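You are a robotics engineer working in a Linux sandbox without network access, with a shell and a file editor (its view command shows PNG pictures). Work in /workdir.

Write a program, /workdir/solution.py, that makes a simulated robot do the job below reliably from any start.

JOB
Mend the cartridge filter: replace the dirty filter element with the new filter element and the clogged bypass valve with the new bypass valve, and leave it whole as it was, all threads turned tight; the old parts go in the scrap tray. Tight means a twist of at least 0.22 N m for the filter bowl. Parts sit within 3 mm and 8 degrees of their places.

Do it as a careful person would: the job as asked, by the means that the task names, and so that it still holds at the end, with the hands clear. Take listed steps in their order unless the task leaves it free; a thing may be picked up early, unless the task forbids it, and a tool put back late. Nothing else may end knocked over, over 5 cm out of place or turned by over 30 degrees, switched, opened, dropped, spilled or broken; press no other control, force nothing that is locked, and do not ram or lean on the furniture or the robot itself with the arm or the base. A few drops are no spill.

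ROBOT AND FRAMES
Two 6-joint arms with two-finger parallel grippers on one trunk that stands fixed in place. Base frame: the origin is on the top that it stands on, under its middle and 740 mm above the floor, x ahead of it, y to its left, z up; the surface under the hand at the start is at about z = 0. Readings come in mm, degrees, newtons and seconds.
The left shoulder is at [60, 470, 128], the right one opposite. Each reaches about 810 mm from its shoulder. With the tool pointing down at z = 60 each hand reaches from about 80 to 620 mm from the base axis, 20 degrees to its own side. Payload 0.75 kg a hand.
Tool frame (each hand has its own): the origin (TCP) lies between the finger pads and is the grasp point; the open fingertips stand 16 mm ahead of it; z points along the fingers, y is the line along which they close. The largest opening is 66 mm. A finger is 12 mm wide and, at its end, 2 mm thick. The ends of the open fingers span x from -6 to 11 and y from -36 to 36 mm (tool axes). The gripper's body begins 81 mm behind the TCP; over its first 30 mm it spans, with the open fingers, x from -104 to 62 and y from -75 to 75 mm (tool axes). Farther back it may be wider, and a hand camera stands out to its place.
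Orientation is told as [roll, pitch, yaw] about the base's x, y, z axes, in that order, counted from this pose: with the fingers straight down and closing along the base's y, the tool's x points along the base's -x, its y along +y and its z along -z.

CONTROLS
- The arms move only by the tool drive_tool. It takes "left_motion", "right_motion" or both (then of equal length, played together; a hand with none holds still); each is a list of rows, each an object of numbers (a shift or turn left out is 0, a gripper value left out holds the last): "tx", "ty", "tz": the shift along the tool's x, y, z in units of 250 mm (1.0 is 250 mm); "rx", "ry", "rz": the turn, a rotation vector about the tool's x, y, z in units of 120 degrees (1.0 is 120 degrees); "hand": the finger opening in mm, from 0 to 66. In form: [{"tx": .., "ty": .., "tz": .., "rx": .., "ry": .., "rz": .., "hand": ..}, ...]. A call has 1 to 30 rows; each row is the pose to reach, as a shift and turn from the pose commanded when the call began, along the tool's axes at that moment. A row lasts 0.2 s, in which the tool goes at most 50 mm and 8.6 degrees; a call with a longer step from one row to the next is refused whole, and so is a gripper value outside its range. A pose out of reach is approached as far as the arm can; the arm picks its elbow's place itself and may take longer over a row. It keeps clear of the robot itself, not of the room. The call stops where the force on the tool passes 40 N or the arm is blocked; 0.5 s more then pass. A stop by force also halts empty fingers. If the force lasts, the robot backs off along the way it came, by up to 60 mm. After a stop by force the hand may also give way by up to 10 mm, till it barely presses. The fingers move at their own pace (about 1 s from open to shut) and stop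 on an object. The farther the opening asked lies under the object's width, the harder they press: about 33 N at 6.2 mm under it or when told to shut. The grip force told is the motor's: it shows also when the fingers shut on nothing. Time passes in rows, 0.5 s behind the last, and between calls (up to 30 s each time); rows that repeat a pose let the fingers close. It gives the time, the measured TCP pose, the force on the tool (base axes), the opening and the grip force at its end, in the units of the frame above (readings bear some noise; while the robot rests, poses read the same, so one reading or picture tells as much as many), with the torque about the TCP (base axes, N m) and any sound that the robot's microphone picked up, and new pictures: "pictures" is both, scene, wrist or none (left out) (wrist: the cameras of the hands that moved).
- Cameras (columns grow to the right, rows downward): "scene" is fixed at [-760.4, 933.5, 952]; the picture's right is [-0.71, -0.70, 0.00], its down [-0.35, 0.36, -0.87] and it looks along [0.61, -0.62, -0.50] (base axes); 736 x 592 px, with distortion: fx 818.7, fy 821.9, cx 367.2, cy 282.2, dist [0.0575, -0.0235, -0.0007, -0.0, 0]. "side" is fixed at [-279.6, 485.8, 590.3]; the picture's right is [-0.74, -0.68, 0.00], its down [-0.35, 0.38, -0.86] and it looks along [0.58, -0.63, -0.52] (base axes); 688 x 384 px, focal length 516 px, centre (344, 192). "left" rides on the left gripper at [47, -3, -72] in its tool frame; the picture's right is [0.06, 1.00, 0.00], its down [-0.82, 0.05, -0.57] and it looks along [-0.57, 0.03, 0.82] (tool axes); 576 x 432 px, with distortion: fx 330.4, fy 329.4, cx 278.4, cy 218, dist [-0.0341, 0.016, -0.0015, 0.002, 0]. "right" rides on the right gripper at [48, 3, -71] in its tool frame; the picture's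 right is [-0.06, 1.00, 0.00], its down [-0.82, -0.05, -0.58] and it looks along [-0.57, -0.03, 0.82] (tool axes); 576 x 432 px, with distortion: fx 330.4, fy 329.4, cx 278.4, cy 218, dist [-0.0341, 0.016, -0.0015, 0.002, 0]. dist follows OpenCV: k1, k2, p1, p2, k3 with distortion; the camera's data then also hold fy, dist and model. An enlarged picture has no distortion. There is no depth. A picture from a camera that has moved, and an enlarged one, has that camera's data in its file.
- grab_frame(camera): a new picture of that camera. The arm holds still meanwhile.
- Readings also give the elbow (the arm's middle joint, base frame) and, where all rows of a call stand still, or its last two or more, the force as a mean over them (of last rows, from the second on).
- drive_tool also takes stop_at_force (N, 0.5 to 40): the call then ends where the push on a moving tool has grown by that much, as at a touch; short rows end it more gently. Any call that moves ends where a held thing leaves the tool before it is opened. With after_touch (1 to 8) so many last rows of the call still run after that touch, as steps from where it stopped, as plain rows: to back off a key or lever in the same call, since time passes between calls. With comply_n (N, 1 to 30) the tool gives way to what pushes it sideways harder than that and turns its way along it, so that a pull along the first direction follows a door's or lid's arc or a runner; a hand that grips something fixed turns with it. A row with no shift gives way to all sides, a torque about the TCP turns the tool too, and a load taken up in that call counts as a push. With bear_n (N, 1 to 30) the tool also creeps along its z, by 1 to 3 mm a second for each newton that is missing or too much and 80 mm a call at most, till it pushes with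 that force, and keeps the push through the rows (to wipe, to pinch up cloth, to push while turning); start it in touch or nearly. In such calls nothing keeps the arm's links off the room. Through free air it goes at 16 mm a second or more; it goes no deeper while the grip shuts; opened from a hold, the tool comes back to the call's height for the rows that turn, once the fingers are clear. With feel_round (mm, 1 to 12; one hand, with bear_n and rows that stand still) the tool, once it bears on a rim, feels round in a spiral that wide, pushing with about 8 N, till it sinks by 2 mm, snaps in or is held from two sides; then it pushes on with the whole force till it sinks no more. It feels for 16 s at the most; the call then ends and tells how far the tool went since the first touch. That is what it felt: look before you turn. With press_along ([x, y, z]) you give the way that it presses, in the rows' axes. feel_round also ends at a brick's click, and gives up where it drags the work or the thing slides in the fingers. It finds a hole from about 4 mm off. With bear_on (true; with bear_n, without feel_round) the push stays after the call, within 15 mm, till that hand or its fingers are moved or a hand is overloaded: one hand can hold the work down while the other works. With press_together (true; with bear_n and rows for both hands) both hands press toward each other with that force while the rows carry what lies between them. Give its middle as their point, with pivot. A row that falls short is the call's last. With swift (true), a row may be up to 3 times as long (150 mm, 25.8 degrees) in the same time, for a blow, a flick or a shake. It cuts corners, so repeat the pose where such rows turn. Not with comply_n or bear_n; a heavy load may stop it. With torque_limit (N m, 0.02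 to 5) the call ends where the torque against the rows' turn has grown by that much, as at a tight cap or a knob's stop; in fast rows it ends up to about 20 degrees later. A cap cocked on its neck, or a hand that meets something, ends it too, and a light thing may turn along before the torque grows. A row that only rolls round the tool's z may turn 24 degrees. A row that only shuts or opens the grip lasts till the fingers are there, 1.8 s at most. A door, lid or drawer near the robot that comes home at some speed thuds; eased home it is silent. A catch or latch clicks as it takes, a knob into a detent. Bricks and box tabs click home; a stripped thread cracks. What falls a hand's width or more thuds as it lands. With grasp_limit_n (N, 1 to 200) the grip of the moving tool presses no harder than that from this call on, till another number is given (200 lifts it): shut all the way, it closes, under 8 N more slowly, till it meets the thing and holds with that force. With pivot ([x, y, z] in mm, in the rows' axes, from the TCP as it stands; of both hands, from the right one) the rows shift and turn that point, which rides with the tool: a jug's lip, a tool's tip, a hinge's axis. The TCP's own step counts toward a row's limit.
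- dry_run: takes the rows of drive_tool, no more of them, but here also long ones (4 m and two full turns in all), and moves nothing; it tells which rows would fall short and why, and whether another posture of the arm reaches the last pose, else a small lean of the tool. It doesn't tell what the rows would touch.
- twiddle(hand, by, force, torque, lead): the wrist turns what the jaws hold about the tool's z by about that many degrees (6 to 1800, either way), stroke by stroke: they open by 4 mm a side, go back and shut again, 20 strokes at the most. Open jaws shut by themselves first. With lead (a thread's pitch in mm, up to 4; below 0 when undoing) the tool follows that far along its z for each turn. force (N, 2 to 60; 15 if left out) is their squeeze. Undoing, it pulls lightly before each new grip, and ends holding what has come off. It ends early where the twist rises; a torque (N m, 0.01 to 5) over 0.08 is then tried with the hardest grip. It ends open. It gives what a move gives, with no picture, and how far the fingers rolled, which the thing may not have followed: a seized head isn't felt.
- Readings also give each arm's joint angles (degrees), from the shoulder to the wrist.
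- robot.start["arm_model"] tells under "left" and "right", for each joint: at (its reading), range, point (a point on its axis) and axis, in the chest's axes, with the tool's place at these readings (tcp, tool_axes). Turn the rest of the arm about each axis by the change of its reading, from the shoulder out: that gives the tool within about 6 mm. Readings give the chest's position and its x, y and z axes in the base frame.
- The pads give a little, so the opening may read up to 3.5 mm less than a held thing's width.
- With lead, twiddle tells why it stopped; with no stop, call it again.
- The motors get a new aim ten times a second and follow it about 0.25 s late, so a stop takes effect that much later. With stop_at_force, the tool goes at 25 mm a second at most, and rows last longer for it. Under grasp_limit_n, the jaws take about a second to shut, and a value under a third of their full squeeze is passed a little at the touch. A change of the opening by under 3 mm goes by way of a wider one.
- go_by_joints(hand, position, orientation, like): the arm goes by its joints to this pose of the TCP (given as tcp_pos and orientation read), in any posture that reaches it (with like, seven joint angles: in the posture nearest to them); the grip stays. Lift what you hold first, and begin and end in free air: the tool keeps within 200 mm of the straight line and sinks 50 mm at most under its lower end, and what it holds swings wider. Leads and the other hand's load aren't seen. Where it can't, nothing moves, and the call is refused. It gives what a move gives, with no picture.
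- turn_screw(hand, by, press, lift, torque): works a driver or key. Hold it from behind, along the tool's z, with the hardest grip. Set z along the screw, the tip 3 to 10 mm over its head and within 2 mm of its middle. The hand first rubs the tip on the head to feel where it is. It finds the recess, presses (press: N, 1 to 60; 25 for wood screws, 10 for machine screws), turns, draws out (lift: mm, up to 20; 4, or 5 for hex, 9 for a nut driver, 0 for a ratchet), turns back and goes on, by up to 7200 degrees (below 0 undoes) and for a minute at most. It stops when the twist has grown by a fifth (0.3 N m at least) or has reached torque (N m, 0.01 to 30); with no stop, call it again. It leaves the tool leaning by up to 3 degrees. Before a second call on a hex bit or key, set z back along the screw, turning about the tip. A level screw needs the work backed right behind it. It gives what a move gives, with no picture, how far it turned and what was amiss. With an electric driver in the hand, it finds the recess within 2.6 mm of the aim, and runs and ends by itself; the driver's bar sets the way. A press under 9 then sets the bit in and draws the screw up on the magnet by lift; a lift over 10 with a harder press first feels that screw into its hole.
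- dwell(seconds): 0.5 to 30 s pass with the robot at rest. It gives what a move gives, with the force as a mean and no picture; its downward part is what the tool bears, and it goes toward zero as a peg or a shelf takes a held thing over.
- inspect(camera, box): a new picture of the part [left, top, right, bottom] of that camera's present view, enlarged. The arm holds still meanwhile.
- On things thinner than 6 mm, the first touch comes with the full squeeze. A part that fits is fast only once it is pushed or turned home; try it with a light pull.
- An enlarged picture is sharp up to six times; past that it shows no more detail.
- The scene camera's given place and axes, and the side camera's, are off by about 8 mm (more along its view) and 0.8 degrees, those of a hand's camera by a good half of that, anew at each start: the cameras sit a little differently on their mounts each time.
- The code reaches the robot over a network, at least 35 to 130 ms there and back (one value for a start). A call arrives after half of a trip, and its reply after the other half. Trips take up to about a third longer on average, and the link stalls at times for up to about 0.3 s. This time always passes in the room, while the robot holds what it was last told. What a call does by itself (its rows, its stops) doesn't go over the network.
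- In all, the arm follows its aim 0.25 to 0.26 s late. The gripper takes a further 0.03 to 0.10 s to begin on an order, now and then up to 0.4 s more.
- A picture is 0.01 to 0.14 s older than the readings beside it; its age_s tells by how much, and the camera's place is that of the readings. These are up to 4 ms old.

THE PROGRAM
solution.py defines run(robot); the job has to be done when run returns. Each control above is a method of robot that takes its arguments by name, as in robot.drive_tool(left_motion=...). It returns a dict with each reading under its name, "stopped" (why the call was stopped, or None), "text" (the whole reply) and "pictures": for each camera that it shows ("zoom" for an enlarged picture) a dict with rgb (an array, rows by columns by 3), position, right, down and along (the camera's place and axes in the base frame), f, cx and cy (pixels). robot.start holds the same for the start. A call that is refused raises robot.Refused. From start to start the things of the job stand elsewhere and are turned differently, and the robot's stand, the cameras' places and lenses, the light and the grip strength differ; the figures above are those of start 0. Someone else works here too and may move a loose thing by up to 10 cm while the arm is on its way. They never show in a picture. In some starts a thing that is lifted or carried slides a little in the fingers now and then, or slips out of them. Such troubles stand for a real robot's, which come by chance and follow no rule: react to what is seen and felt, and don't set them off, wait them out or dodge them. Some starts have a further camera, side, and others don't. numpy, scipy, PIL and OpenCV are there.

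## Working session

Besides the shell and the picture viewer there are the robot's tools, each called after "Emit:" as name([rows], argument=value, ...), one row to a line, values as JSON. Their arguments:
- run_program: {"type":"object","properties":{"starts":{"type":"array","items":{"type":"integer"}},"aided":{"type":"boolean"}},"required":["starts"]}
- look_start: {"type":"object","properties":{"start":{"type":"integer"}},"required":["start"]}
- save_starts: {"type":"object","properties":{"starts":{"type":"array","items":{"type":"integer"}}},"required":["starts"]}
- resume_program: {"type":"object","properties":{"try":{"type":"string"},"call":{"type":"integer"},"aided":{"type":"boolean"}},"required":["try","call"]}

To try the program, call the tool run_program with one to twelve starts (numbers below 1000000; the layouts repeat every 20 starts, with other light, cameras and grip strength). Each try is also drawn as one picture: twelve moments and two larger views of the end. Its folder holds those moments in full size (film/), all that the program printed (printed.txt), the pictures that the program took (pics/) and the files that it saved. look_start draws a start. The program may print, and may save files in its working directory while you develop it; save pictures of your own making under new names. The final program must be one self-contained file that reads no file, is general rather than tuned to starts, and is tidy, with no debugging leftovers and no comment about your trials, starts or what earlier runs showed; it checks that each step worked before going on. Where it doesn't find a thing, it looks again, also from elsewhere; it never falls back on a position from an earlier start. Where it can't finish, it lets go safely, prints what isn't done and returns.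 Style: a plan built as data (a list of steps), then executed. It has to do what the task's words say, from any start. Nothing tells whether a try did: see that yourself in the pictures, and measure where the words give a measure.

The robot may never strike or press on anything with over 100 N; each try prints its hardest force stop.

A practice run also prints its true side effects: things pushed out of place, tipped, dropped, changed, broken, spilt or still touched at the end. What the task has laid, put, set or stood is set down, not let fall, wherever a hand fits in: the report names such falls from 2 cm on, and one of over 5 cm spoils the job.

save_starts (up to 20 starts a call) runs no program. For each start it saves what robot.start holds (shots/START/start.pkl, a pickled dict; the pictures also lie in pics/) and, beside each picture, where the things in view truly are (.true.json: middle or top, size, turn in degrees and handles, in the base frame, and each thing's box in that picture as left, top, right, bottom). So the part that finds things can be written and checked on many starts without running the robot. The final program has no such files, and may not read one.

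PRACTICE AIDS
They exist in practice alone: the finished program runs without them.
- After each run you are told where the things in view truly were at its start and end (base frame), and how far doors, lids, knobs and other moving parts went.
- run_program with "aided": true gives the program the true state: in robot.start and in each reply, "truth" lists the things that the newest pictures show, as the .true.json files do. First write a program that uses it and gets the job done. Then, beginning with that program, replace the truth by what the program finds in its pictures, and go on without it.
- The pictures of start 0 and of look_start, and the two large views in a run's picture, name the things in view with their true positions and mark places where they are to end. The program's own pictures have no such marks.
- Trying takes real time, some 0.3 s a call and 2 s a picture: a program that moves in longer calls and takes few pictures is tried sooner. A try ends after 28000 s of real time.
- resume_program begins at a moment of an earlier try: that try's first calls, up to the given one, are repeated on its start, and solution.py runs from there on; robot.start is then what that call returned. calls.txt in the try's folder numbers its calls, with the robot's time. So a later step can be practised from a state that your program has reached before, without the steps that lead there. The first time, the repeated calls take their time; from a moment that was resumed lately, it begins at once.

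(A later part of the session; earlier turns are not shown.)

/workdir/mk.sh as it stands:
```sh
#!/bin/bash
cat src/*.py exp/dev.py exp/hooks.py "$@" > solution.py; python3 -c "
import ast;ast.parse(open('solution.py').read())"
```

Emit:
run_program(starts=[7006,7008,7009,7010,7012,7013,7014,7017,7018,7019])

```text
start 7006: the program ran to its end; ended at 903 s after 400 calls; force stops 0; side effects: none; picture: runs/043_start7006/film.png
truly, at the start (base frame, mm): new filter element middle [405.0, -47.0, 31.0], turned -68.0 degrees; new bypass valve middle [182.0, -70.0, 15.0], turned -134.0 degrees; filter bowl middle [315.0, -62.0, 78.0], turned -90.0 degrees; scrap tray top [325.0, 83.0, 4.0], turned -90.0 degrees; tall wing nut middle [254.0, 216.0, 62.0], turned -90.0 degrees; scrap tray middle [325.0, 83.0, 15.0], turned -90.0 degrees; pushrod middle [326.0, 211.0, 39.0], turned -90.0 degrees; pushrod middle [326.0, 251.0, 39.0], turned -90.0 degrees; long-shafted drive gear middle [322.0, -371.0, 39.0], turned -90.0 degrees; bronze bush middle [258.0, -371.0, 15.0], turned -90.0 degrees; oil filler cap middle [254.0, 271.0, 30.0], turned -90.0 degrees; pushrod middle [326.0, 291.0, 39.0], turned -90.0 degrees; tall wing nut middle [254.0, 326.0, 62.0], turned -90.0 degrees; black idler gear middle [322.0, -443.0, 31.0], turned -90.0 degrees; pushrod middle [326.0, 331.0, 39.0], turned -90.0 degrees; bronze bush middle [258.0, -443.0, 15.0], turned -90.0 degrees
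truly, at the end (base frame, mm): new filter element middle [315.0, -62.0, 57.0], turned 19.0 degrees; new bypass valve middle [315.0, -62.0, 92.0], turned -176.0 degrees; filter bowl middle [315.0, -62.0, 78.0], turned 55.0 degrees; dirty filter element middle [367.0, 80.0, 35.0], turned -100.0 degrees; clogged bypass valve middle [278.0, 93.0, 19.0], turned -92.0 degrees; scrap tray top [325.0, 83.0, 4.0], turned -90.0 degrees; tall wing nut middle [254.0, 326.0, 62.0], turned -90.0 degrees; black idler gear middle [322.0, -443.0, 31.0], turned -90.0 degrees; bronze bush middle [258.0, -443.0, 15.0], turned -90.0 degrees; long-shafted drive gear middle [322.0, -371.0, 39.0], turned -90.0 degrees; bronze bush middle [258.0, -371.0, 15.0], turned -90.0 degrees; pushrod middle [326.0, 331.0, 39.0], turned -90.0 degrees; pushrod middle [326.0, 291.0, 39.0], turned -90.0 degrees; blue breather middle [403.0, 495.0, 16.0], turned -90.0 degrees; oil filler cap middle [254.0, 271.0, 30.0], turned -90.0 degrees; tall wing nut middle [254.0, 216.0, 62.0], turned -90.0 degrees

start 7008: the program ran to its end; ended at 844 s after 403 calls; force stops 0; side effects: none; picture: runs/043_start7008/film.png
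truly, at the start (base frame, mm): new filter element middle [230.0, -79.0, 31.0], turned 77.0 degrees; new bypass valve middle [376.0, 4.0, 15.0], turned 118.0 degrees; filter bowl middle [265.0, 138.0, 78.0], turned -90.0 degrees; scrap tray top [275.0, 282.0, 4.0], turned -90.0 degrees; tall wing nut middle [204.0, 415.0, 62.0], turned -90.0 degrees; pushrod middle [276.0, 410.0, 39.0], turned -90.0 degrees; pushrod middle [276.0, 450.0, 39.0], turned -90.0 degrees; scrap tray middle [275.0, 282.0, 15.0], turned -90.0 degrees; pushrod middle [276.0, 490.0, 39.0], turned -90.0 degrees; tall wing nut middle [204.0, 525.0, 62.0], turned -90.0 degrees; oil filler cap middle [204.0, 471.0, 30.0], turned -90.0 degrees; pushrod middle [276.0, 530.0, 39.0], turned -90.0 degrees; cover screw middle [270.0, -560.0, 24.0], turned -90.0 degrees; clear rocker cover middle [400.0, 517.0, 43.0], turned -90.0 degrees; knurled relief cap middle [390.0, -457.0, 19.0], turned -90.0 degrees; cover screw middle [270.0, -598.0, 24.0], turned -90.0 degrees
truly, at the end (base frame, mm): new filter element middle [265.0, 137.0, 57.0], turned 93.0 degrees; new bypass valve middle [265.0, 137.0, 92.0], turned 90.0 degrees; filter bowl middle [265.0, 138.0, 78.0], turned 64.0 degrees; dirty filter element middle [240.0, 282.0, 35.0], turned -124.0 degrees; clogged bypass valve middle [326.0, 293.0, 19.0], turned -114.0 degrees; scrap tray top [275.0, 282.0, 4.0], turned -90.0 degrees; tall wing nut middle [204.0, 415.0, 62.0], turned -90.0 degrees; tall wing nut middle [204.0, 525.0, 62.0], turned -90.0 degrees; pushrod middle [276.0, 450.0, 39.0], turned -90.0 degrees; pushrod middle [276.0, 490.0, 39.0], turned -90.0 degrees; pushrod middle [276.0, 410.0, 39.0], turned -90.0 degrees;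 pushrod middle [276.0, 530.0, 39.0], turned -90.0 degrees; oil filler cap middle [204.0, 471.0, 30.0], turned -90.0 degrees; cover screw middle [270.0, -560.0, 24.0], turned -90.0 degrees; dowel pin middle [210.0, -560.0, 25.0], turned -90.0 degrees; clear rocker cover middle [400.0, 517.0, 43.0], turned -90.0 degrees

start 7009: the program ran to its end; ended at 893 s after 428 calls; force stops 0; side effects: none; picture: runs/043_start7009/film.png
truly, at the start (base frame, mm): new filter element middle [181.0, -136.0, 31.0], turned -108.0 degrees; new bypass valve middle [412.0, -87.0, 15.0], turned 3.0 degrees; filter bowl middle [315.0, 38.0, 78.0], turned -90.0 degrees; scrap tray top [325.0, 183.0, 4.0], turned -90.0 degrees; scrap tray middle [325.0, 183.0, 15.0], turned -90.0 degrees; tall wing nut middle [254.0, 316.0, 62.0], turned -90.0 degrees; pushrod middle [326.0, 311.0, 39.0], turned -90.0 degrees; long-shafted drive gear middle [322.0, -271.0, 39.0], turned -90.0 degrees; cartridge filter leaflet middle [567.0, 67.0, 133.0], turned -97.0 degrees; bronze bush middle [258.0, -271.0, 15.0], turned -90.0 degrees; pushrod middle [326.0, 351.0, 39.0], turned -90.0 degrees; oil filler cap middle [254.0, 371.0, 30.0], turned -90.0 degrees; pushrod middle [326.0, 391.0, 39.0], turned -90.0 degrees; black idler gear middle [322.0, -343.0, 31.0], turned -90.0 degrees; bronze bush middle [258.0, -343.0, 15.0], turned -90.0 degrees; tall wing nut middle [254.0, 426.0, 62.0], turned -90.0 degrees
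truly, at the end (base frame, mm): new filter element middle [315.0, 38.0, 57.0], turned -122.0 degrees; new bypass valve middle [315.0, 38.0, 92.0], turned 45.0 degrees; filter bowl middle [315.0, 38.0, 78.0], turned 59.0 degrees; dirty filter element middle [287.0, 185.0, 35.0], turned -81.0 degrees; clogged bypass valve middle [375.0, 193.0, 19.0], turned -136.0 degrees; scrap tray top [325.0, 183.0, 4.0], turned -90.0 degrees; tall wing nut middle [254.0, 426.0, 62.0], turned -90.0 degrees; tall wing nut middle [254.0, 316.0, 62.0], turned -90.0 degrees; pushrod middle [326.0, 431.0, 39.0], turned -90.0 degrees; pushrod middle [326.0, 391.0, 39.0], turned -90.0 degrees; oil filler cap middle [254.0, 371.0, 30.0], turned -90.0 degrees; pushrod middle [326.0, 351.0, 39.0], turned -90.0 degrees; black idler gear middle [322.0, -343.0, 31.0], turned -90.0 degrees; bronze bush middle [258.0, -343.0, 15.0], turned -90.0 degrees; pushrod middle [326.0, 311.0, 39.0], turned -90.0 degrees; clear rocker cover middle [450.0, 418.0, 43.0], turned -90.0 degrees

start 7010: the program ran to its end; ended at 865 s after 397 calls; force stops 0; side effects: none; picture: runs/043_start7010/film.png
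truly, at the start (base frame, mm): new filter element middle [269.0, -216.0, 31.0], turned -11.0 degrees; new bypass valve middle [174.0, -108.0, 15.0], turned -49.0 degrees; filter bowl middle [315.0, -12.0, 78.0], turned -90.0 degrees; scrap tray top [325.0, 132.0, 4.0], turned -90.0 degrees; tall wing nut middle [254.0, 265.0, 62.0], turned -90.0 degrees; scrap tray middle [325.0, 132.0, 15.0], turned -90.0 degrees; pushrod middle [326.0, 260.0, 39.0], turned -90.0 degrees; long-shafted drive gear middle [322.0, -321.0, 39.0], turned -90.0 degrees; pushrod middle [326.0, 300.0, 39.0], turned -90.0 degrees; bronze bush middle [258.0, -321.0, 15.0], turned -90.0 degrees; oil filler cap middle [254.0, 321.0, 30.0], turned -90.0 degrees; black idler gear middle [322.0, -393.0, 31.0], turned -90.0 degrees; pushrod middle [326.0, 340.0, 39.0], turned -90.0 degrees; tall wing nut middle [254.0, 375.0, 62.0], turned -90.0 degrees; bronze bush middle [258.0, -393.0, 15.0], turned -90.0 degrees; gear housing middle [440.0, -352.0, 9.0], turned -90.0 degrees
truly, at the end (base frame, mm): new filter element middle [315.0, -12.0, 57.0], turned -40.0 degrees; new bypass valve middle [315.0, -12.0, 92.0], turned -43.0 degrees; filter bowl middle [315.0, -12.0, 78.0], turned -8.0 degrees; dirty filter element middle [288.0, 132.0, 35.0], turned -87.0 degrees; clogged bypass valve middle [376.0, 141.0, 19.0], turned 50.0 degrees; scrap tray top [325.0, 132.0, 4.0], turned -90.0 degrees; tall wing nut middle [254.0, 375.0, 62.0], turned -90.0 degrees; pushrod middle [326.0, 380.0, 39.0], turned -90.0 degrees; black idler gear middle [322.0, -393.0, 31.0], turned -90.0 degrees; bronze bush middle [258.0, -393.0, 15.0], turned -90.0 degrees; pushrod middle [326.0, 340.0, 39.0],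 turned -90.0 degrees; tall wing nut middle [254.0, 265.0, 62.0], turned -90.0 degrees; oil filler cap middle [254.0, 321.0, 30.0], turned -90.0 degrees; long-shafted drive gear middle [322.0, -321.0, 39.0], turned -90.0 degrees; pushrod middle [326.0, 300.0, 39.0], turned -90.0 degrees; bronze bush middle [258.0, -321.0, 15.0], turned -90.0 degrees

start 7012: the program ran to its end; ended at 1020 s after 457 calls; force stops 0; side effects: none; picture: runs/043_start7012/film.png
truly, at the start (base frame, mm): new filter element middle [204.0, -133.0, 31.0], turned -1.0 degrees; new bypass valve middle [450.0, -122.0, 15.0], turned 64.0 degrees; filter bowl middle [315.0, 38.0, 78.0], turned -90.0 degrees; scrap tray top [325.0, 183.0, 4.0], turned -90.0 degrees; scrap tray middle [325.0, 183.0, 15.0], turned -90.0 degrees; tall wing nut middle [254.0, 316.0, 62.0], turned -90.0 degrees; pushrod middle [326.0, 311.0, 39.0], turned -90.0 degrees; pushrod middle [326.0, 351.0, 39.0], turned -90.0 degrees; long-shafted drive gear middle [322.0, -271.0, 39.0], turned -90.0 degrees; cartridge filter leaflet middle [596.0, 22.0, 133.0], turned -91.0 degrees; bronze bush middle [258.0, -271.0, 15.0], turned -90.0 degrees; oil filler cap middle [254.0, 371.0, 30.0], turned -90.0 degrees; pushrod middle [326.0, 391.0, 39.0], turned -90.0 degrees; tall wing nut middle [254.0, 426.0, 62.0], turned -90.0 degrees; pushrod middle [326.0, 431.0, 39.0], turned -90.0 degrees; black idler gear middle [322.0, -343.0, 31.0], turned -90.0 degrees
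truly, at the end (base frame, mm): new filter element middle [315.0, 37.0, 57.0], turned 12.0 degrees; new bypass valve middle [316.0, 37.0, 92.0], turned 91.0 degrees; filter bowl middle [315.0, 38.0, 78.0], turned -14.0 degrees; dirty filter element middle [287.0, 181.0, 35.0], turned -49.0 degrees; clogged bypass valve middle [374.0, 192.0, 19.0], turned -160.0 degrees; scrap tray top [325.0, 183.0, 4.0], turned -90.0 degrees; tall wing nut middle [254.0, 426.0, 62.0], turned -90.0 degrees; tall wing nut middle [254.0, 316.0, 62.0], turned -90.0 degrees; pushrod middle [326.0, 431.0, 39.0], turned -90.0 degrees; pushrod middle [326.0, 391.0, 39.0], turned -90.0 degrees; oil filler cap middle [254.0, 371.0, 30.0], turned -90.0 degrees; pushrod middle [326.0, 351.0, 39.0], turned -90.0 degrees; black idler gear middle [322.0, -343.0, 31.0], turned -90.0 degrees; bronze bush middle [258.0, -343.0, 15.0], turned -90.0 degrees; pushrod middle [326.0, 311.0, 39.0], turned -90.0 degrees; long-shafted drive gear middle [322.0, -271.0, 39.0], turned -90.0 degrees

start 7013: the program ran to its end; ended at 910 s after 425 calls; force stops 0; side effects: none; picture: runs/043_start7013/film.png
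truly, at the start (base frame, mm): new filter element middle [240.0, -71.0, 47.0], turned -100.0 degrees; new bypass valve middle [202.0, -155.0, 15.0], turned -119.0 degrees; filter bowl middle [265.0, 38.0, 78.0], turned -90.0 degrees; scrap tray top [275.0, 183.0, 4.0], turned -90.0 degrees; long-shafted drive gear middle [272.0, -271.0, 39.0], turned -90.0 degrees; tall wing nut middle [204.0, 316.0, 62.0], turned -90.0 degrees; pushrod middle [276.0, 311.0, 39.0], turned -90.0 degrees; scrap tray middle [275.0, 183.0, 15.0], turned -90.0 degrees; bronze bush middle [208.0, -271.0, 15.0], turned -90.0 degrees; pushrod middle [276.0, 351.0, 39.0], turned -90.0 degrees; gear housing middle [390.0, -302.0, 9.0], turned -90.0 degrees; black idler gear middle [272.0, -343.0, 31.0], turned -90.0 degrees; pushrod middle [276.0, 391.0, 39.0], turned -90.0 degrees; cartridge filter leaflet middle [577.0, 6.0, 133.0], turned -89.0 degrees; oil filler cap middle [204.0, 371.0, 30.0], turned -90.0 degrees; tall wing nut middle [204.0, 426.0, 62.0], turned -90.0 degrees
truly, at the end (base frame, mm): new filter element middle [265.0, 38.0, 57.0], turned -110.0 degrees; new bypass valve middle [266.0, 38.0, 92.0], turned 178.0 degrees; filter bowl middle [265.0, 38.0, 78.0], turned 61.0 degrees; dirty filter element middle [238.0, 182.0, 35.0], turned -92.0 degrees; clogged bypass valve middle [325.0, 191.0, 19.0], turned -71.0 degrees; scrap tray top [275.0, 182.0, 4.0], turned -90.0 degrees; tall wing nut middle [204.0, 426.0, 62.0], turned -90.0 degrees; pushrod middle [276.0, 431.0, 39.0], turned -90.0 degrees; pushrod middle [276.0, 391.0, 39.0], turned -90.0 degrees; tall wing nut middle [204.0, 316.0, 62.0], turned -90.0 degrees; pushrod middle [276.0, 351.0, 39.0],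 turned -90.0 degrees; oil filler cap middle [204.0, 371.0, 30.0], turned -90.0 degrees; black idler gear middle [272.0, -343.0, 31.0], turned -90.0 degrees; pushrod middle [276.0, 311.0, 39.0], turned -90.0 degrees; clear rocker cover middle [400.0, 418.0, 43.0], turned -90.0 degrees; bronze bush middle [208.0, -343.0, 15.0], turned -90.0 degrees

start 7014: the program ran to its end; ended at 932 s after 431 calls; force stops 0; side effects: none; picture: runs/043_start7014/film.png
truly, at the start (base frame, mm): new filter element middle [421.0, -40.0, 31.0], turned -155.0 degrees; new bypass valve middle [157.0, -119.0, 15.0], turned 73.0 degrees; filter bowl middle [315.0, 38.0, 78.0], turned -90.0 degrees; scrap tray top [325.0, 183.0, 4.0], turned -90.0 degrees; scrap tray middle [325.0, 183.0, 15.0], turned -90.0 degrees; tall wing nut middle [254.0, 316.0, 62.0], turned -90.0 degrees; long-shafted drive gear middle [322.0, -271.0, 39.0], turned -90.0 degrees; pushrod middle [326.0, 311.0, 39.0], turned -90.0 degrees; bronze bush middle [258.0, -271.0, 15.0], turned -90.0 degrees; pushrod middle [326.0, 351.0, 39.0], turned -90.0 degrees; black idler gear middle [322.0, -343.0, 31.0], turned -90.0 degrees; gear housing middle [440.0, -302.0, 9.0], turned -90.0 degrees; oil filler cap middle [254.0, 371.0, 30.0], turned -90.0 degrees; pushrod middle [326.0, 391.0, 39.0], turned -90.0 degrees; bronze bush middle [258.0, -343.0, 15.0], turned -90.0 degrees; tall wing nut middle [254.0, 426.0, 62.0], turned -90.0 degrees
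truly, at the end (base frame, mm): new filter element middle [315.0, 38.0, 57.0], turned -179.0 degrees; new bypass valve middle [315.0, 38.0, 92.0], turned 70.0 degrees; filter bowl middle [315.0, 38.0, 78.0], turned 146.0 degrees; dirty filter element middle [287.0, 178.0, 35.0], turned -63.0 degrees; clogged bypass valve middle [374.0, 194.0, 19.0], turned -31.0 degrees; scrap tray top [325.0, 183.0, 4.0], turned -90.0 degrees; tall wing nut middle [254.0, 426.0, 62.0], turned -90.0 degrees; tall wing nut middle [254.0, 316.0, 62.0], turned -90.0 degrees; pushrod middle [326.0, 431.0, 39.0], turned -90.0 degrees; pushrod middle [326.0, 391.0, 39.0], turned -90.0 degrees; oil filler cap middle [254.0, 371.0, 30.0], turned -90.0 degrees; pushrod middle [326.0, 351.0, 39.0], turned -90.0 degrees; pushrod middle [326.0, 311.0, 39.0], turned -90.0 degrees; black idler gear middle [322.0, -343.0, 31.0], turned -90.0 degrees; bronze bush middle [258.0, -343.0, 15.0], turned -90.0 degrees; clear rocker cover middle [450.0, 418.0, 43.0], turned -90.0 degrees

start 7017: the program ran to its end; ended at 911 s after 410 calls; force stops 0; side effects: none; picture: runs/043_start7017/film.png
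truly, at the start (base frame, mm): new filter element middle [271.0, -243.0, 31.0], turned 14.0 degrees; new bypass valve middle [152.0, -112.0, 15.0], turned -50.0 degrees; filter bowl middle [315.0, -12.0, 78.0], turned -90.0 degrees; scrap tray top [325.0, 133.0, 4.0], turned -90.0 degrees; scrap tray middle [325.0, 133.0, 15.0], turned -90.0 degrees; long-shafted drive gear middle [322.0, -321.0, 39.0], turned -90.0 degrees; tall wing nut middle [254.0, 266.0, 62.0], turned -90.0 degrees; bronze bush middle [258.0, -321.0, 15.0], turned -90.0 degrees; pushrod middle [326.0, 261.0, 39.0], turned -90.0 degrees; black idler gear middle [322.0, -393.0, 31.0], turned -90.0 degrees; bronze bush middle [258.0, -393.0, 15.0], turned -90.0 degrees; gear housing middle [440.0, -352.0, 9.0], turned -90.0 degrees; pushrod middle [326.0, 301.0, 39.0], turned -90.0 degrees; oil filler cap middle [254.0, 321.0, 30.0], turned -90.0 degrees; pushrod middle [326.0, 341.0, 39.0], turned -90.0 degrees; cartridge filter leaflet middle [621.0, 6.0, 133.0], turned -93.0 degrees
truly, at the end (base frame, mm): new filter element middle [315.0, -13.0, 57.0], turned 131.0 degrees; new bypass valve middle [315.0, -13.0, 92.0], turned -65.0 degrees; filter bowl middle [315.0, -12.0, 78.0], turned 60.0 degrees; dirty filter element middle [367.0, 127.0, 35.0], turned -52.0 degrees; clogged bypass valve middle [278.0, 143.0, 19.0], turned 147.0 degrees; scrap tray top [325.0, 133.0, 4.0], turned -90.0 degrees; tall wing nut middle [254.0, 376.0, 62.0], turned -90.0 degrees; black idler gear middle [322.0, -393.0, 31.0], turned -90.0 degrees; bronze bush middle [258.0, -393.0, 15.0], turned -90.0 degrees; pushrod middle [326.0, 341.0, 39.0], turned -90.0 degrees; tall wing nut middle [254.0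, 266.0, 62.0], turned -90.0 degrees; oil filler cap middle [254.0, 321.0, 30.0], turned -90.0 degrees; long-shafted drive gear middle [322.0, -321.0, 39.0], turned -90.0 degrees; pushrod middle [326.0, 301.0, 39.0], turned -90.0 degrees; bronze bush middle [258.0, -321.0, 15.0], turned -90.0 degrees; pushrod middle [326.0, 261.0, 39.0], turned -90.0 degrees

start 7018: the program ran to its end; ended at 923 s after 425 calls; force stops 0; side effects: none; picture: runs/043_start7018/film.png
truly, at the start (base frame, mm): new filter element middle [211.0, -63.0, 31.0], turned -84.0 degrees; new bypass valve middle [403.0, -11.0, 15.0], turned -85.0 degrees; filter bowl middle [315.0, -62.0, 78.0], turned -90.0 degrees; scrap tray top [325.0, 82.0, 4.0], turned -90.0 degrees; tall wing nut middle [254.0, 215.0, 62.0], turned -90.0 degrees; scrap tray middle [325.0, 82.0, 15.0], turned -90.0 degrees; pushrod middle [326.0, 210.0, 39.0], turned -90.0 degrees; pushrod middle [326.0, 250.0, 39.0], turned -90.0 degrees; long-shafted drive gear middle [322.0, -371.0, 39.0], turned -90.0 degrees; oil filler cap middle [254.0, 271.0, 30.0], turned -90.0 degrees; bronze bush middle [258.0, -371.0, 15.0], turned -90.0 degrees; pushrod middle [326.0, 290.0, 39.0], turned -90.0 degrees; tall wing nut middle [254.0, 325.0, 62.0], turned -90.0 degrees; pushrod middle [326.0, 330.0, 39.0], turned -90.0 degrees; black idler gear middle [322.0, -443.0, 31.0], turned -90.0 degrees; gear housing middle [440.0, -402.0, 9.0], turned -90.0 degrees
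truly, at the end (base frame, mm): new filter element middle [315.0, -62.0, 57.0], turned -62.0 degrees; new bypass valve middle [316.0, -62.0, 92.0], turned -93.0 degrees; filter bowl middle [315.0, -63.0, 78.0], turned 71.0 degrees; dirty filter element middle [367.0, 84.0, 35.0], turned -76.0 degrees; clogged bypass valve middle [272.0, 99.0, 19.0], turned -95.0 degrees; scrap tray top [325.0, 82.0, 4.0], turned -90.0 degrees; tall wing nut middle [254.0, 325.0, 62.0], turned -90.0 degrees; black idler gear middle [322.0, -443.0, 31.0], turned -90.0 degrees; bronze bush middle [258.0, -443.0, 15.0], turned -90.0 degrees; long-shafted drive gear middle [322.0, -371.0, 39.0], turned -90.0 degrees; bronze bush middle [258.0, -371.0, 15.0], turned -90.0 degrees; pushrod middle [326.0, 330.0, 39.0], turned -90.0 degrees; pushrod middle [326.0, 290.0, 39.0], turned -90.0 degrees; oil filler cap middle [254.0, 271.0, 30.0], turned -90.0 degrees; tall wing nut middle [254.0, 215.0, 62.0], turned -90.0 degrees; blue breather middle [403.0, 494.0, 16.0], turned -90.0 degrees

start 7019: the program ran to its end; ended at 953 s after 439 calls; force stops 0; side effects: none; picture: runs/043_start7019/film.png
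truly, at the start (base frame, mm): new filter element middle [236.0, -174.0, 31.0], turned 102.0 degrees; new bypass valve middle [365.0, -188.0, 15.0], turned 35.0 degrees; filter bowl middle [315.0, 38.0, 78.0], turned -90.0 degrees; scrap tray top [325.0, 182.0, 4.0], turned -90.0 degrees; long-shafted drive gear middle [322.0, -271.0, 39.0], turned -90.0 degrees; bronze bush middle [258.0, -271.0, 15.0], turned -90.0 degrees; scrap tray middle [325.0, 182.0, 15.0], turned -90.0 degrees; tall wing nut middle [254.0, 315.0, 62.0], turned -90.0 degrees; black idler gear middle [322.0, -343.0, 31.0], turned -90.0 degrees; gear housing middle [440.0, -302.0, 9.0], turned -90.0 degrees; bronze bush middle [258.0, -343.0, 15.0], turned -90.0 degrees; pushrod middle [326.0, 310.0, 39.0], turned -90.0 degrees; cartridge filter leaflet middle [567.0, 31.0, 133.0], turned -82.0 degrees; pushrod middle [326.0, 350.0, 39.0], turned -90.0 degrees; oil filler cap middle [254.0, 371.0, 30.0], turned -90.0 degrees; pushrod middle [326.0, 390.0, 39.0], turned -90.0 degrees
truly, at the end (base frame, mm): new filter element middle [315.0, 38.0, 57.0], turned -165.0 degrees; new bypass valve middle [315.0, 38.0, 92.0], turned 163.0 degrees; filter bowl middle [315.0, 38.0, 78.0], turned 73.0 degrees; dirty filter element middle [289.0, 181.0, 35.0], turned -127.0 degrees; clogged bypass valve middle [376.0, 192.0, 19.0], turned -62.0 degrees; scrap tray top [325.0, 182.0, 4.0], turned -90.0 degrees; tall wing nut middle [254.0, 425.0, 62.0], turned -90.0 degrees; pushrod middle [326.0, 430.0, 39.0], turned -90.0 degrees; tall wing nut middle [254.0, 315.0, 62.0], turned -90.0 degrees; pushrod middle [326.0, 390.0, 39.0], turned -90.0 degrees; oil filler cap middle [254.0, 371.0,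 30.0], turned -90.0 degrees; pushrod middle [326.0, 350.0, 39.0], turned -90.0 degrees; black idler gear middle [322.0, -343.0, 31.0], turned -90.0 degrees; bronze bush middle [258.0, -343.0, 15.0], turned -90.0 degrees; pushrod middle [326.0, 310.0, 39.0], turned -90.0 degrees; long-shafted drive gear middle [322.0, -271.0, 39.0], turned -90.0 degrees
```

```bash
cd /workdir; M=16 W=170 python3 sm.py 10; cat runs/043_*/printed.txt
```

```text
== runs/043_start7010
[59] search parts rack [0.72 [-10 -137 14] 4, 0.56 [-3 -352 19] 2]
[370] let_go [-0.2 0.6 133.1] z[0.1 0 ] [1.6 1.3 1.5] Mz 0.45 34.0
[396] STEP stand_clear () t 859.3 real 923
== runs/043_start7009
[403] let_go [-1.1 0.9 134.9] z[0 -0] [3.1 -6.3 -0.9] Mz 0.58 34.0
[427] STEP stand_clear () t 887.8 real 942
== runs/043_start7008
[379] let_go [-0.1 0.5 132.3] z[-0.1 0.2] [-0.4 -2.9 -1 ] Mz 0.55 33.9
[402] STEP stand_clear () t 839.9 real 902
== runs/043_start7017
[54] search new valve [0.62 [-163 -100 17] 4, 0.61 [-163 -100 17] 4]
[58] search new valve [0.73 [-164 -100 16] 1, 0.53 [-163 -98 13] 1]
[380] let_go [0.7 -0.2 132.3] z[0 -0.2] [0.2 -0.7 -0.3] Mz 0.51 33.9
[408] STEP stand_clear () t 901.4 real 949
== runs/043_start7018
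[6] search head [0.73 [320 -39 51] 3, 0.31 [533 -141 65] 8]
[398] let_go [0 -0.4 132.3] z[0 -0.2] [0.6 -0.8 0.5] Mz 0.43 34.0
[423] STEP stand_clear () t 913.7 real 997
== runs/043_start7013
[60] search parts rack [0.64 [-10 -135 15] 0, 0.42 [-13 -319 15] 0]
[401] let_go [-0.6 0.6 134.5] z[-0 -0.1] [1.9 -7.7 0.1] Mz 0.45 34.2
[424] STEP stand_clear () t 904.1 real 971
== runs/043_start7006
[6] search head [0.73 [339 -68 73] 4, 0.23 [397 -103 65] 2]
[135] let_go [-159.2 -219.6 107 ] z[-0.1 0.1] [-1.8 -3.8 22.5] Mz -0.06 34.1
[277] >> drive_tool None [the right tool went since the first touch: [-1.0, -1.9, 0.0]]
[375] let_go [-0.6 -0.7 132.9] z[0.2 0.2] [3.2 3.3 0.9] Mz 0.43 34.1
[399] STEP stand_clear () t 894.7 real 970
== runs/043_start7014
[246] >> drive_tool None [the right tool went since the first touch: [-0.7, -0.1, -0.2]]
[281] sank
[405] let_go [0.4 0.6 135 ] z[-0 -0.3] [-3.1 0.9 -0.3] Mz 0.59 33.9
[429] STEP stand_clear () t 922.4 real 1019
== runs/043_start7019
[6] search head [0.74 [350 28 75] 6, 0.31 [290 -469 65] 2]
[60] search scrap tray [0.57 [-18 144 14] 2, 0.49 [34 145 14] 1]
[60] search parts rack [0.74 [-8 -135 16] 2, 0.36 [-4 -352 15] 4]
[154] search scrap tray [0.83 [11 145 13] 2, 0.31 [81 144 14] 1]
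[258] sank
[260] sank
[414] let_go [-0.2 0.5 133 ] z[0.1 -0.3] [3.3 -7.2 7.2] Mz 0.55 34.1
[438] STEP stand_clear () t 947.6 real 994
== runs/043_start7012
[256] >> drive_tool None [the right tool went since the first touch: [-0.8, -0.7, -0.2]]
[286] >> drive_tool None [the right tool went since the first touch: [-1.3, -1.5, 0.0]]
[294] search new valve [0.81 [-3 3 94] 7]
[432] let_go [0.4 -1.2 134.5] z[0.3 -0.4] [-1.4 1 0.4] Mz 0.54 33.9
[456] STEP stand_clear () t 1014.2 real 1071
```

```bash
cd /workdir; cat src/*.py > good_v6.py; ./mk.sh exp/drop.py; grep -c FORCED solution.py
```

```text
1
```

Emit:
run_program(starts=[5040,5045,5049,5101,5103,5106,5110,5112], aided=true)

```text
start 5040: the program ran to its end; ended at 1100 s after 475 calls; force stops 0; side effects: none; picture: runs/044_start5040/film.png
truly, at the start (base frame, mm): new filter element middle [409.0, 33.0, 31.0], turned 11.0 degrees; new bypass valve middle [205.0, -206.0, 15.0], turned 15.0 degrees; filter bowl middle [315.0, 38.0, 78.0], turned -90.0 degrees; scrap tray top [325.0, 183.0, 4.0], turned -90.0 degrees; tall wing nut middle [254.0, 316.0, 62.0], turned -90.0 degrees; scrap tray middle [325.0, 183.0, 15.0], turned -90.0 degrees; pushrod middle [326.0, 311.0, 39.0], turned -90.0 degrees; pushrod middle [326.0, 351.0, 39.0], turned -90.0 degrees; long-shafted drive gear middle [322.0, -271.0, 39.0], turned -90.0 degrees; oil filler cap middle [254.0, 371.0, 30.0], turned -90.0 degrees; bronze bush middle [258.0, -271.0, 15.0], turned -90.0 degrees; pushrod middle [326.0, 391.0, 39.0], turned -90.0 degrees; tall wing nut middle [254.0, 426.0, 62.0], turned -90.0 degrees; pushrod middle [326.0, 431.0, 39.0], turned -90.0 degrees; black idler gear middle [322.0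, -343.0, 31.0], turned -90.0 degrees; bronze bush middle [258.0, -343.0, 15.0], turned -90.0 degrees
truly, at the end (base frame, mm): new filter element middle [315.0, 38.0, 57.0], turned 47.0 degrees; new bypass valve middle [315.0, 38.0, 92.0], turned 89.0 degrees; filter bowl middle [315.0, 38.0, 78.0], turned 50.0 degrees; dirty filter element middle [289.0, 180.0, 35.0], turned -178.0 degrees; clogged bypass valve middle [379.0, 196.0, 19.0], turned -84.0 degrees; scrap tray top [325.0, 183.0, 4.0], turned -90.0 degrees; tall wing nut middle [254.0, 426.0, 62.0], turned -90.0 degrees; tall wing nut middle [254.0, 316.0, 62.0], turned -90.0 degrees; pushrod middle [326.0, 431.0, 39.0], turned -90.0 degrees; pushrod middle [326.0, 391.0, 39.0], turned -90.0 degrees; oil filler cap middle [254.0, 371.0, 30.0], turned -90.0 degrees; pushrod middle [326.0, 351.0, 39.0], turned -90.0 degrees; black idler gear middle [322.0, -343.0, 31.0], turned -90.0 degrees; bronze bush middle [258.0, -343.0, 15.0], turned -90.0 degrees; pushrod middle [326.0, 311.0, 39.0], turned -90.0 degrees; long-shafted drive gear middle [322.0, -271.0, 39.0], turned -90.0 degrees

start 5045: the program ran to its end; ended at 1399 s after 550 calls; force stops 0; side effects: filter valve old was dropped, not set down; picture: runs/044_start5045/film.png
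truly, at the start (base frame, mm): new filter element middle [387.0, -286.0, 26.0], turned 22.0 degrees; new bypass valve middle [208.0, -75.0, 15.0], turned -32.0 degrees; filter bowl middle [315.0, -62.0, 78.0], turned -90.0 degrees; scrap tray top [325.0, 82.0, 4.0], turned -90.0 degrees; blue breather middle [403.0, 494.0, 16.0], turned -90.0 degrees; pushrod guide middle [455.0, 494.0, 5.0], turned -90.0 degrees; tall wing nut middle [254.0, 325.0, 62.0], turned -90.0 degrees; pushrod guide middle [499.0, 494.0, 5.0], turned -90.0 degrees; clear rocker cover middle [450.0, 317.0, 43.0], turned -90.0 degrees; valve gear leaflet middle [624.0, 493.0, 133.0], turned -90.0 degrees; pushrod middle [326.0, 290.0, 39.0], turned -90.0 degrees; long-shafted drive gear middle [322.0, -371.0, 39.0], turned -90.0 degrees; pushrod middle [326.0, 250.0, 39.0], turned -90.0 degrees; bronze bush middle [258.0, -371.0, 15.0], turned -90.0 degrees; oil filler cap middle [254.0, 271.0, 30.0], turned -90.0 degrees; tall wing nut middle [254.0, 215.0, 62.0], turned -90.0 degrees
truly, at the end (base frame, mm): new filter element middle [315.0, -62.0, 57.0], turned 101.0 degrees; new bypass valve middle [315.0, -63.0, 92.0], turned -3.0 degrees; filter bowl middle [315.0, -63.0, 78.0], turned 48.0 degrees; dirty filter element middle [284.0, 82.0, 35.0], turned -131.0 degrees; clogged bypass valve middle [378.0, 61.0, 19.0], turned 5.0 degrees; scrap tray top [325.0, 83.0, 4.0], turned -90.0 degrees; tall wing nut middle [254.0, 325.0, 62.0], turned -90.0 degrees; black idler gear middle [322.0, -443.0, 31.0], turned -90.0 degrees; bronze bush middle [258.0, -443.0, 15.0], turned -90.0 degrees; long-shafted drive gear middle [322.0, -371.0, 39.0], turned -90.0 degrees; bronze bush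 middle [258.0, -371.0, 15.0], turned -90.0 degrees; blue breather middle [403.0, 494.0, 16.0], turned -90.0 degrees; oil filler cap middle [254.0, 271.0, 30.0], turned -90.0 degrees; tall wing nut middle [254.0, 215.0, 62.0], turned -90.0 degrees; pushrod middle [326.0, 250.0, 39.0], turned -90.0 degrees; gear housing middle [440.0, -402.0, 9.0], turned -90.0 degrees

start 5049: the program ran to its end; ended at 1484 s after 300 calls; force stops 0; side effects: none; picture: runs/044_start5049/film.png
truly, at the start (base frame, mm): new filter element middle [181.0, -136.0, 31.0], turned -108.0 degrees; new bypass valve middle [412.0, -87.0, 15.0], turned 3.0 degrees; filter bowl middle [315.0, 38.0, 78.0], turned -90.0 degrees; scrap tray top [325.0, 183.0, 4.0], turned -90.0 degrees; tall wing nut middle [254.0, 316.0, 62.0], turned -90.0 degrees; scrap tray middle [325.0, 183.0, 15.0], turned -90.0 degrees; pushrod middle [326.0, 311.0, 39.0], turned -90.0 degrees; pushrod middle [326.0, 351.0, 39.0], turned -90.0 degrees; oil filler cap middle [254.0, 371.0, 30.0], turned -90.0 degrees; long-shafted drive gear middle [322.0, -271.0, 39.0], turned -90.0 degrees; pushrod middle [326.0, 391.0, 39.0], turned -90.0 degrees; bronze bush middle [258.0, -271.0, 15.0], turned -90.0 degrees; tall wing nut middle [254.0, 426.0, 62.0], turned -90.0 degrees; cartridge filter leaflet middle [567.0, 67.0, 133.0], turned -97.0 degrees; pushrod middle [326.0, 431.0, 39.0], turned -90.0 degrees; black idler gear middle [322.0, -343.0, 31.0], turned -90.0 degrees
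truly, at the end (base frame, mm): new filter element middle [181.0, -136.0, 31.0], turned -108.0 degrees; new bypass valve middle [412.0, -87.0, 15.0], turned 3.0 degrees; filter bowl middle [444.0, 171.0, 56.0], turned 103.0 degrees; dirty filter element middle [315.0, 38.0, 57.0], turned -90.0 degrees; clogged bypass valve middle [315.0, 38.0, 92.0], turned -90.0 degrees; scrap tray top [325.0, 182.0, 4.0], turned -90.0 degrees; tall wing nut middle [254.0, 426.0, 62.0], turned -90.0 degrees; tall wing nut middle [254.0, 316.0, 62.0], turned -90.0 degrees; pushrod middle [326.0, 431.0, 39.0], turned -90.0 degrees; cartridge filter leaflet middle [567.0, 66.0, 133.0], turned -97.0 degrees; pushrod middle [326.0, 391.0, 39.0], turned -90.0 degrees; oil filler cap middle [254.0, 371.0, 30.0], turned -90.0 degrees; pushrod middle [326.0, 351.0, 39.0], turned -90.0 degrees; long-shafted drive gear middle [322.0, -271.0, 39.0], turned -90.0 degrees; pushrod middle [326.0, 311.0, 39.0], turned -90.0 degrees; scrap tray middle [325.0, 182.0, 15.0], turned -90.0 degrees
CRASH

start 5101: the program ran to its end; ended at 932 s after 384 calls; force stops 0; side effects: none; picture: runs/044_start5101/film.png
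truly, at the start (base frame, mm): new filter element middle [373.0, 94.0, 31.0], turned -133.0 degrees; new bypass valve middle [162.0, 92.0, 15.0], turned 138.0 degrees; filter bowl middle [265.0, 138.0, 78.0], turned -90.0 degrees; scrap tray top [275.0, 282.0, 4.0], turned -90.0 degrees; tall wing nut middle [204.0, 415.0, 62.0], turned -90.0 degrees; pushrod middle [276.0, 410.0, 39.0], turned -90.0 degrees; pushrod middle [276.0, 450.0, 39.0], turned -90.0 degrees; pushrod middle [276.0, 490.0, 39.0], turned -90.0 degrees; tall wing nut middle [204.0, 525.0, 62.0], turned -90.0 degrees; cover screw middle [270.0, -560.0, 24.0], turned -90.0 degrees; pushrod middle [276.0, 530.0, 39.0], turned -90.0 degrees; knurled relief cap middle [390.0, -457.0, 19.0], turned -90.0 degrees; clear rocker cover middle [400.0, 517.0, 43.0], turned -90.0 degrees; oil filler cap middle [204.0, 471.0, 30.0], turned -90.0 degrees; cover screw middle [270.0, -598.0, 24.0], turned -90.0 degrees; dowel pin middle [210.0, -560.0, 25.0], turned -90.0 degrees
truly, at the end (base frame, mm): new filter element middle [265.0, 137.0, 57.0], turned -153.0 degrees; new bypass valve middle [264.0, 137.0, 92.0], turned 66.0 degrees; filter bowl middle [99.0, 315.0, 36.0], turned 10.0 degrees; dirty filter element middle [237.0, 281.0, 35.0], turned -32.0 degrees; clogged bypass valve middle [324.0, 293.0, 19.0], turned -17.0 degrees; scrap tray top [275.0, 282.0, 4.0], turned -90.0 degrees; tall wing nut middle [204.0, 415.0, 62.0], turned -90.0 degrees; tall wing nut middle [204.0, 525.0, 62.0], turned -90.0 degrees; pushrod middle [276.0, 450.0, 39.0], turned -90.0 degrees; pushrod middle [276.0, 410.0, 39.0], turned -90.0 degrees; pushrod middle [276.0, 490.0, 39.0], turned -90.0 degrees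; pushrod middle [276.0, 530.0, 39.0], turned -90.0 degrees; oil filler cap middle [204.0, 471.0, 30.0], turned -90.0 degrees; cover screw middle [270.0, -560.0, 24.0], turned -90.0 degrees; dowel pin middle [210.0, -560.0, 25.0], turned -90.0 degrees; clear rocker cover middle [400.0, 517.0, 43.0], turned -90.0 degrees
Stopped: no hand can take the filter bowl from where it is to where it has to go. Not done: put the filter bowl back; screw the filter bowl tight; see that the clogged bypass valve is still in the tray; see that the dirty filter element is still in the tray.

start 5103: the program ran to its end; ended at 1456 s after 601 calls; force stops 0; side effects: filter valve old was dropped, not set down; picture: runs/044_start5103/film.png
truly, at the start (base frame, mm): new filter element middle [235.0, -144.0, 31.0], turned -97.0 degrees; new bypass valve middle [343.0, -141.0, 15.0], turned 53.0 degrees; filter bowl middle [315.0, 88.0, 78.0], turned -90.0 degrees; scrap tray top [325.0, 232.0, 4.0], turned -90.0 degrees; scrap tray middle [325.0, 232.0, 15.0], turned -90.0 degrees; tall wing nut middle [254.0, 365.0, 62.0], turned -90.0 degrees; long-shafted drive gear middle [322.0, -221.0, 39.0], turned -90.0 degrees; bronze bush middle [258.0, -221.0, 15.0], turned -90.0 degrees; pushrod middle [326.0, 360.0, 39.0], turned -90.0 degrees; pushrod middle [326.0, 400.0, 39.0], turned -90.0 degrees; black idler gear middle [322.0, -293.0, 31.0], turned -90.0 degrees; bronze bush middle [258.0, -293.0, 15.0], turned -90.0 degrees; cartridge filter leaflet middle [594.0, 115.0, 133.0], turned -80.0 degrees; oil filler cap middle [254.0, 421.0, 30.0], turned -90.0 degrees; gear housing middle [440.0, -252.0, 9.0], turned -90.0 degrees; pushrod middle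 [326.0, 440.0, 39.0], turned -90.0 degrees
truly, at the end (base frame, mm): new filter element middle [315.0, 88.0, 57.0], turned 5.0 degrees; new bypass valve middle [315.0, 88.0, 92.0], turned 110.0 degrees; filter bowl middle [315.0, 88.0, 78.0], turned 43.0 degrees; dirty filter element middle [288.0, 229.0, 35.0], turned -83.0 degrees; clogged bypass valve middle [376.0, 241.0, 19.0], turned -50.0 degrees; scrap tray top [325.0, 233.0, 4.0], turned -90.0 degrees; tall wing nut middle [254.0, 475.0, 62.0], turned -90.0 degrees; tall wing nut middle [254.0, 365.0, 62.0], turned -90.0 degrees; oil filler cap middle [254.0, 421.0, 30.0], turned -90.0 degrees; pushrod middle [326.0, 440.0, 39.0], turned -90.0 degrees; pushrod middle [326.0, 400.0, 39.0], turned -90.0 degrees; pushrod middle [326.0, 360.0, 39.0], turned -90.0 degrees; black idler gear middle [322.0, -293.0, 31.0], turned -90.0 degrees; bronze bush middle [258.0, -293.0, 15.0], turned -90.0 degrees; dowel pin middle [260.0, -610.0, 25.0], turned -90.0 degrees; cover screw middle [320.0, -610.0, 24.0], turned -90.0 degrees

start 5106: the program ran to its end; ended at 1151 s after 387 calls; force stops 0; side effects: filter element old was dropped, not set down; picture: runs/044_start5106/film.png
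truly, at the start (base frame, mm): new filter element middle [405.0, -47.0, 31.0], turned -68.0 degrees; new bypass valve middle [182.0, -70.0, 15.0], turned -134.0 degrees; filter bowl middle [315.0, -62.0, 78.0], turned -90.0 degrees; scrap tray top [325.0, 82.0, 4.0], turned -90.0 degrees; tall wing nut middle [254.0, 215.0, 62.0], turned -90.0 degrees; pushrod middle [326.0, 210.0, 39.0], turned -90.0 degrees; scrap tray middle [325.0, 82.0, 15.0], turned -90.0 degrees; pushrod middle [326.0, 250.0, 39.0], turned -90.0 degrees; oil filler cap middle [254.0, 271.0, 30.0], turned -90.0 degrees; long-shafted drive gear middle [322.0, -371.0, 39.0], turned -90.0 degrees; tall wing nut middle [254.0, 325.0, 62.0], turned -90.0 degrees; pushrod middle [326.0, 290.0, 39.0], turned -90.0 degrees; bronze bush middle [258.0, -371.0, 15.0], turned -90.0 degrees; pushrod middle [326.0, 330.0, 39.0], turned -90.0 degrees; black idler gear middle [322.0, -443.0, 31.0], turned -90.0 degrees; gear housing middle [440.0, -402.0, 9.0], turned -90.0 degrees
truly, at the end (base frame, mm): new filter element middle [405.0, -47.0, 31.0], turned -68.0 degrees; new bypass valve middle [182.0, -70.0, 15.0], turned -134.0 degrees; filter bowl middle [143.0, -260.0, 52.0], turned 60.0 degrees; dirty filter element middle [76.0, -9.0, 26.0], turned 176.0 degrees; clogged bypass valve middle [355.0, 82.0, 19.0], turned 67.0 degrees; scrap tray top [325.0, 83.0, 4.0], turned -90.0 degrees; tall wing nut middle [254.0, 325.0, 62.0], turned -90.0 degrees; black idler gear middle [322.0, -443.0, 31.0], turned -90.0 degrees; bronze bush middle [258.0, -443.0, 15.0], turned -90.0 degrees; long-shafted drive gear middle [322.0, -371.0, 39.0], turned -90.0 degrees; bronze bush middle [258.0, -371.0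, 15.0], turned -90.0 degrees; pushrod middle [326.0, 330.0, 39.0], turned -90.0 degrees; pushrod middle [326.0, 290.0, 39.0], turned -90.0 degrees; blue breather middle [403.0, 494.0, 16.0], turned -90.0 degrees; oil filler cap middle [254.0, 271.0, 30.0], turned -90.0 degrees; tall wing nut middle [254.0, 215.0, 62.0], turned -90.0 degrees
Stopped: no hand can take the dirty filter element from where it is to where it has to go. Not done: put the dirty filter element in the scrap tray; fit the new filter element; fit the new bypass valve; put the filter bowl back; screw the filter bowl tight; see that the clogged bypass valve is still in the tray; see that the dirty filter element is still in the tray.

start 5110: the program ran to its end; ended at 1118 s after 488 calls; force stops 0; side effects: filter element old was dropped, not set down; picture: runs/044_start5110/film.png
truly, at the start (base frame, mm): new filter element middle [269.0, -216.0, 31.0], turned -11.0 degrees; new bypass valve middle [174.0, -108.0, 15.0], turned -49.0 degrees; filter bowl middle [315.0, -12.0, 78.0], turned -90.0 degrees; scrap tray top [325.0, 133.0, 4.0], turned -90.0 degrees; tall wing nut middle [254.0, 266.0, 62.0], turned -90.0 degrees; scrap tray middle [325.0, 133.0, 15.0], turned -90.0 degrees; long-shafted drive gear middle [322.0, -321.0, 39.0], turned -90.0 degrees; pushrod middle [326.0, 261.0, 39.0], turned -90.0 degrees; bronze bush middle [258.0, -321.0, 15.0], turned -90.0 degrees; pushrod middle [326.0, 301.0, 39.0], turned -90.0 degrees; cartridge filter leaflet middle [589.0, -76.0, 133.0], turned -88.0 degrees; oil filler cap middle [254.0, 321.0, 30.0], turned -90.0 degrees; black idler gear middle [322.0, -393.0, 31.0], turned -90.0 degrees; pushrod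 middle [326.0, 341.0, 39.0], turned -90.0 degrees; tall wing nut middle [254.0, 376.0, 62.0], turned -90.0 degrees; gear housing middle [440.0, -352.0, 9.0], turned -90.0 degrees
truly, at the end (base frame, mm): new filter element middle [315.0, -12.0, 57.0], turned 6.0 degrees; new bypass valve middle [315.0, -12.0, 92.0], turned -60.0 degrees; filter bowl middle [315.0, -12.0, 78.0], turned 16.0 degrees; dirty filter element middle [315.0, 126.0, 35.0], turned -120.0 degrees; clogged bypass valve middle [377.0, 113.0, 19.0], turned -11.0 degrees; scrap tray top [325.0, 133.0, 4.0], turned -90.0 degrees; tall wing nut middle [254.0, 376.0, 62.0], turned -90.0 degrees; pushrod middle [326.0, 381.0, 39.0], turned -90.0 degrees; black idler gear middle [322.0, -393.0, 31.0], turned -90.0 degrees; bronze bush middle [258.0, -393.0, 15.0], turned -90.0 degrees; pushrod middle [326.0, 341.0, 39.0], turned -90.0 degrees; tall wing nut middle [254.0, 266.0, 62.0], turned -90.0 degrees; oil filler cap middle [254.0, 321.0, 30.0], turned -90.0 degrees; long-shafted drive gear middle [322.0, -321.0, 39.0], turned -90.0 degrees; pushrod middle [326.0, 301.0, 39.0], turned -90.0 degrees; bronze bush middle [258.0, -321.0, 15.0], turned -90.0 degrees

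start 5112: the program ran to its end; ended at 1138 s after 496 calls; force stops 0; side effects: none; picture: runs/044_start5112/film.png
truly, at the start (base frame, mm): new filter element middle [204.0, -133.0, 31.0], turned -1.0 degrees; new bypass valve middle [450.0, -123.0, 15.0], turned 64.0 degrees; filter bowl middle [315.0, 38.0, 78.0], turned -90.0 degrees; scrap tray top [325.0, 182.0, 4.0], turned -90.0 degrees; tall wing nut middle [254.0, 315.0, 62.0], turned -90.0 degrees; scrap tray middle [325.0, 182.0, 15.0], turned -90.0 degrees; pushrod middle [326.0, 310.0, 39.0], turned -90.0 degrees; pushrod middle [326.0, 350.0, 39.0], turned -90.0 degrees; long-shafted drive gear middle [322.0, -271.0, 39.0], turned -90.0 degrees; oil filler cap middle [254.0, 371.0, 30.0], turned -90.0 degrees; pushrod middle [326.0, 390.0, 39.0], turned -90.0 degrees; bronze bush middle [258.0, -271.0, 15.0], turned -90.0 degrees; tall wing nut middle [254.0, 425.0, 62.0], turned -90.0 degrees; pushrod middle [326.0, 430.0, 39.0], turned -90.0 degrees; cartridge filter leaflet middle [596.0, 22.0, 133.0], turned -91.0 degrees; black idler gear middle [322.0, -343.0, 31.0], turned -90.0 degrees
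truly, at the end (base frame, mm): new filter element middle [315.0, 38.0, 57.0], turned -32.0 degrees; filter bowl middle [315.0, 38.0, 78.0], turned 69.0 degrees; dirty filter element middle [287.0, 181.0, 35.0], turned -51.0 degrees; clogged bypass valve middle [374.0, 193.0, 19.0], turned -69.0 degrees; scrap tray top [325.0, 182.0, 4.0], turned -90.0 degrees; tall wing nut middle [254.0, 425.0, 62.0], turned -90.0 degrees; tall wing nut middle [254.0, 315.0, 62.0], turned -90.0 degrees; pushrod middle [326.0, 430.0, 39.0], turned -90.0 degrees; pushrod middle [326.0, 390.0, 39.0], turned -90.0 degrees; oil filler cap middle [254.0, 371.0, 30.0], turned -90.0 degrees; pushrod middle [326.0, 350.0, 39.0], turned -90.0 degrees; black idler gear middle [322.0, -343.0, 31.0], turned -90.0 degrees; bronze bush middle [258.0, -343.0, 15.0], turned -90.0 degrees; pushrod middle [326.0, 310.0, 39.0], turned -90.0 degrees; clear rocker cover middle [450.0, 417.0, 43.0], turned -90.0 degrees; long-shafted drive gear middle [322.0, -271.0, 39.0], turned -90.0 degrees
```

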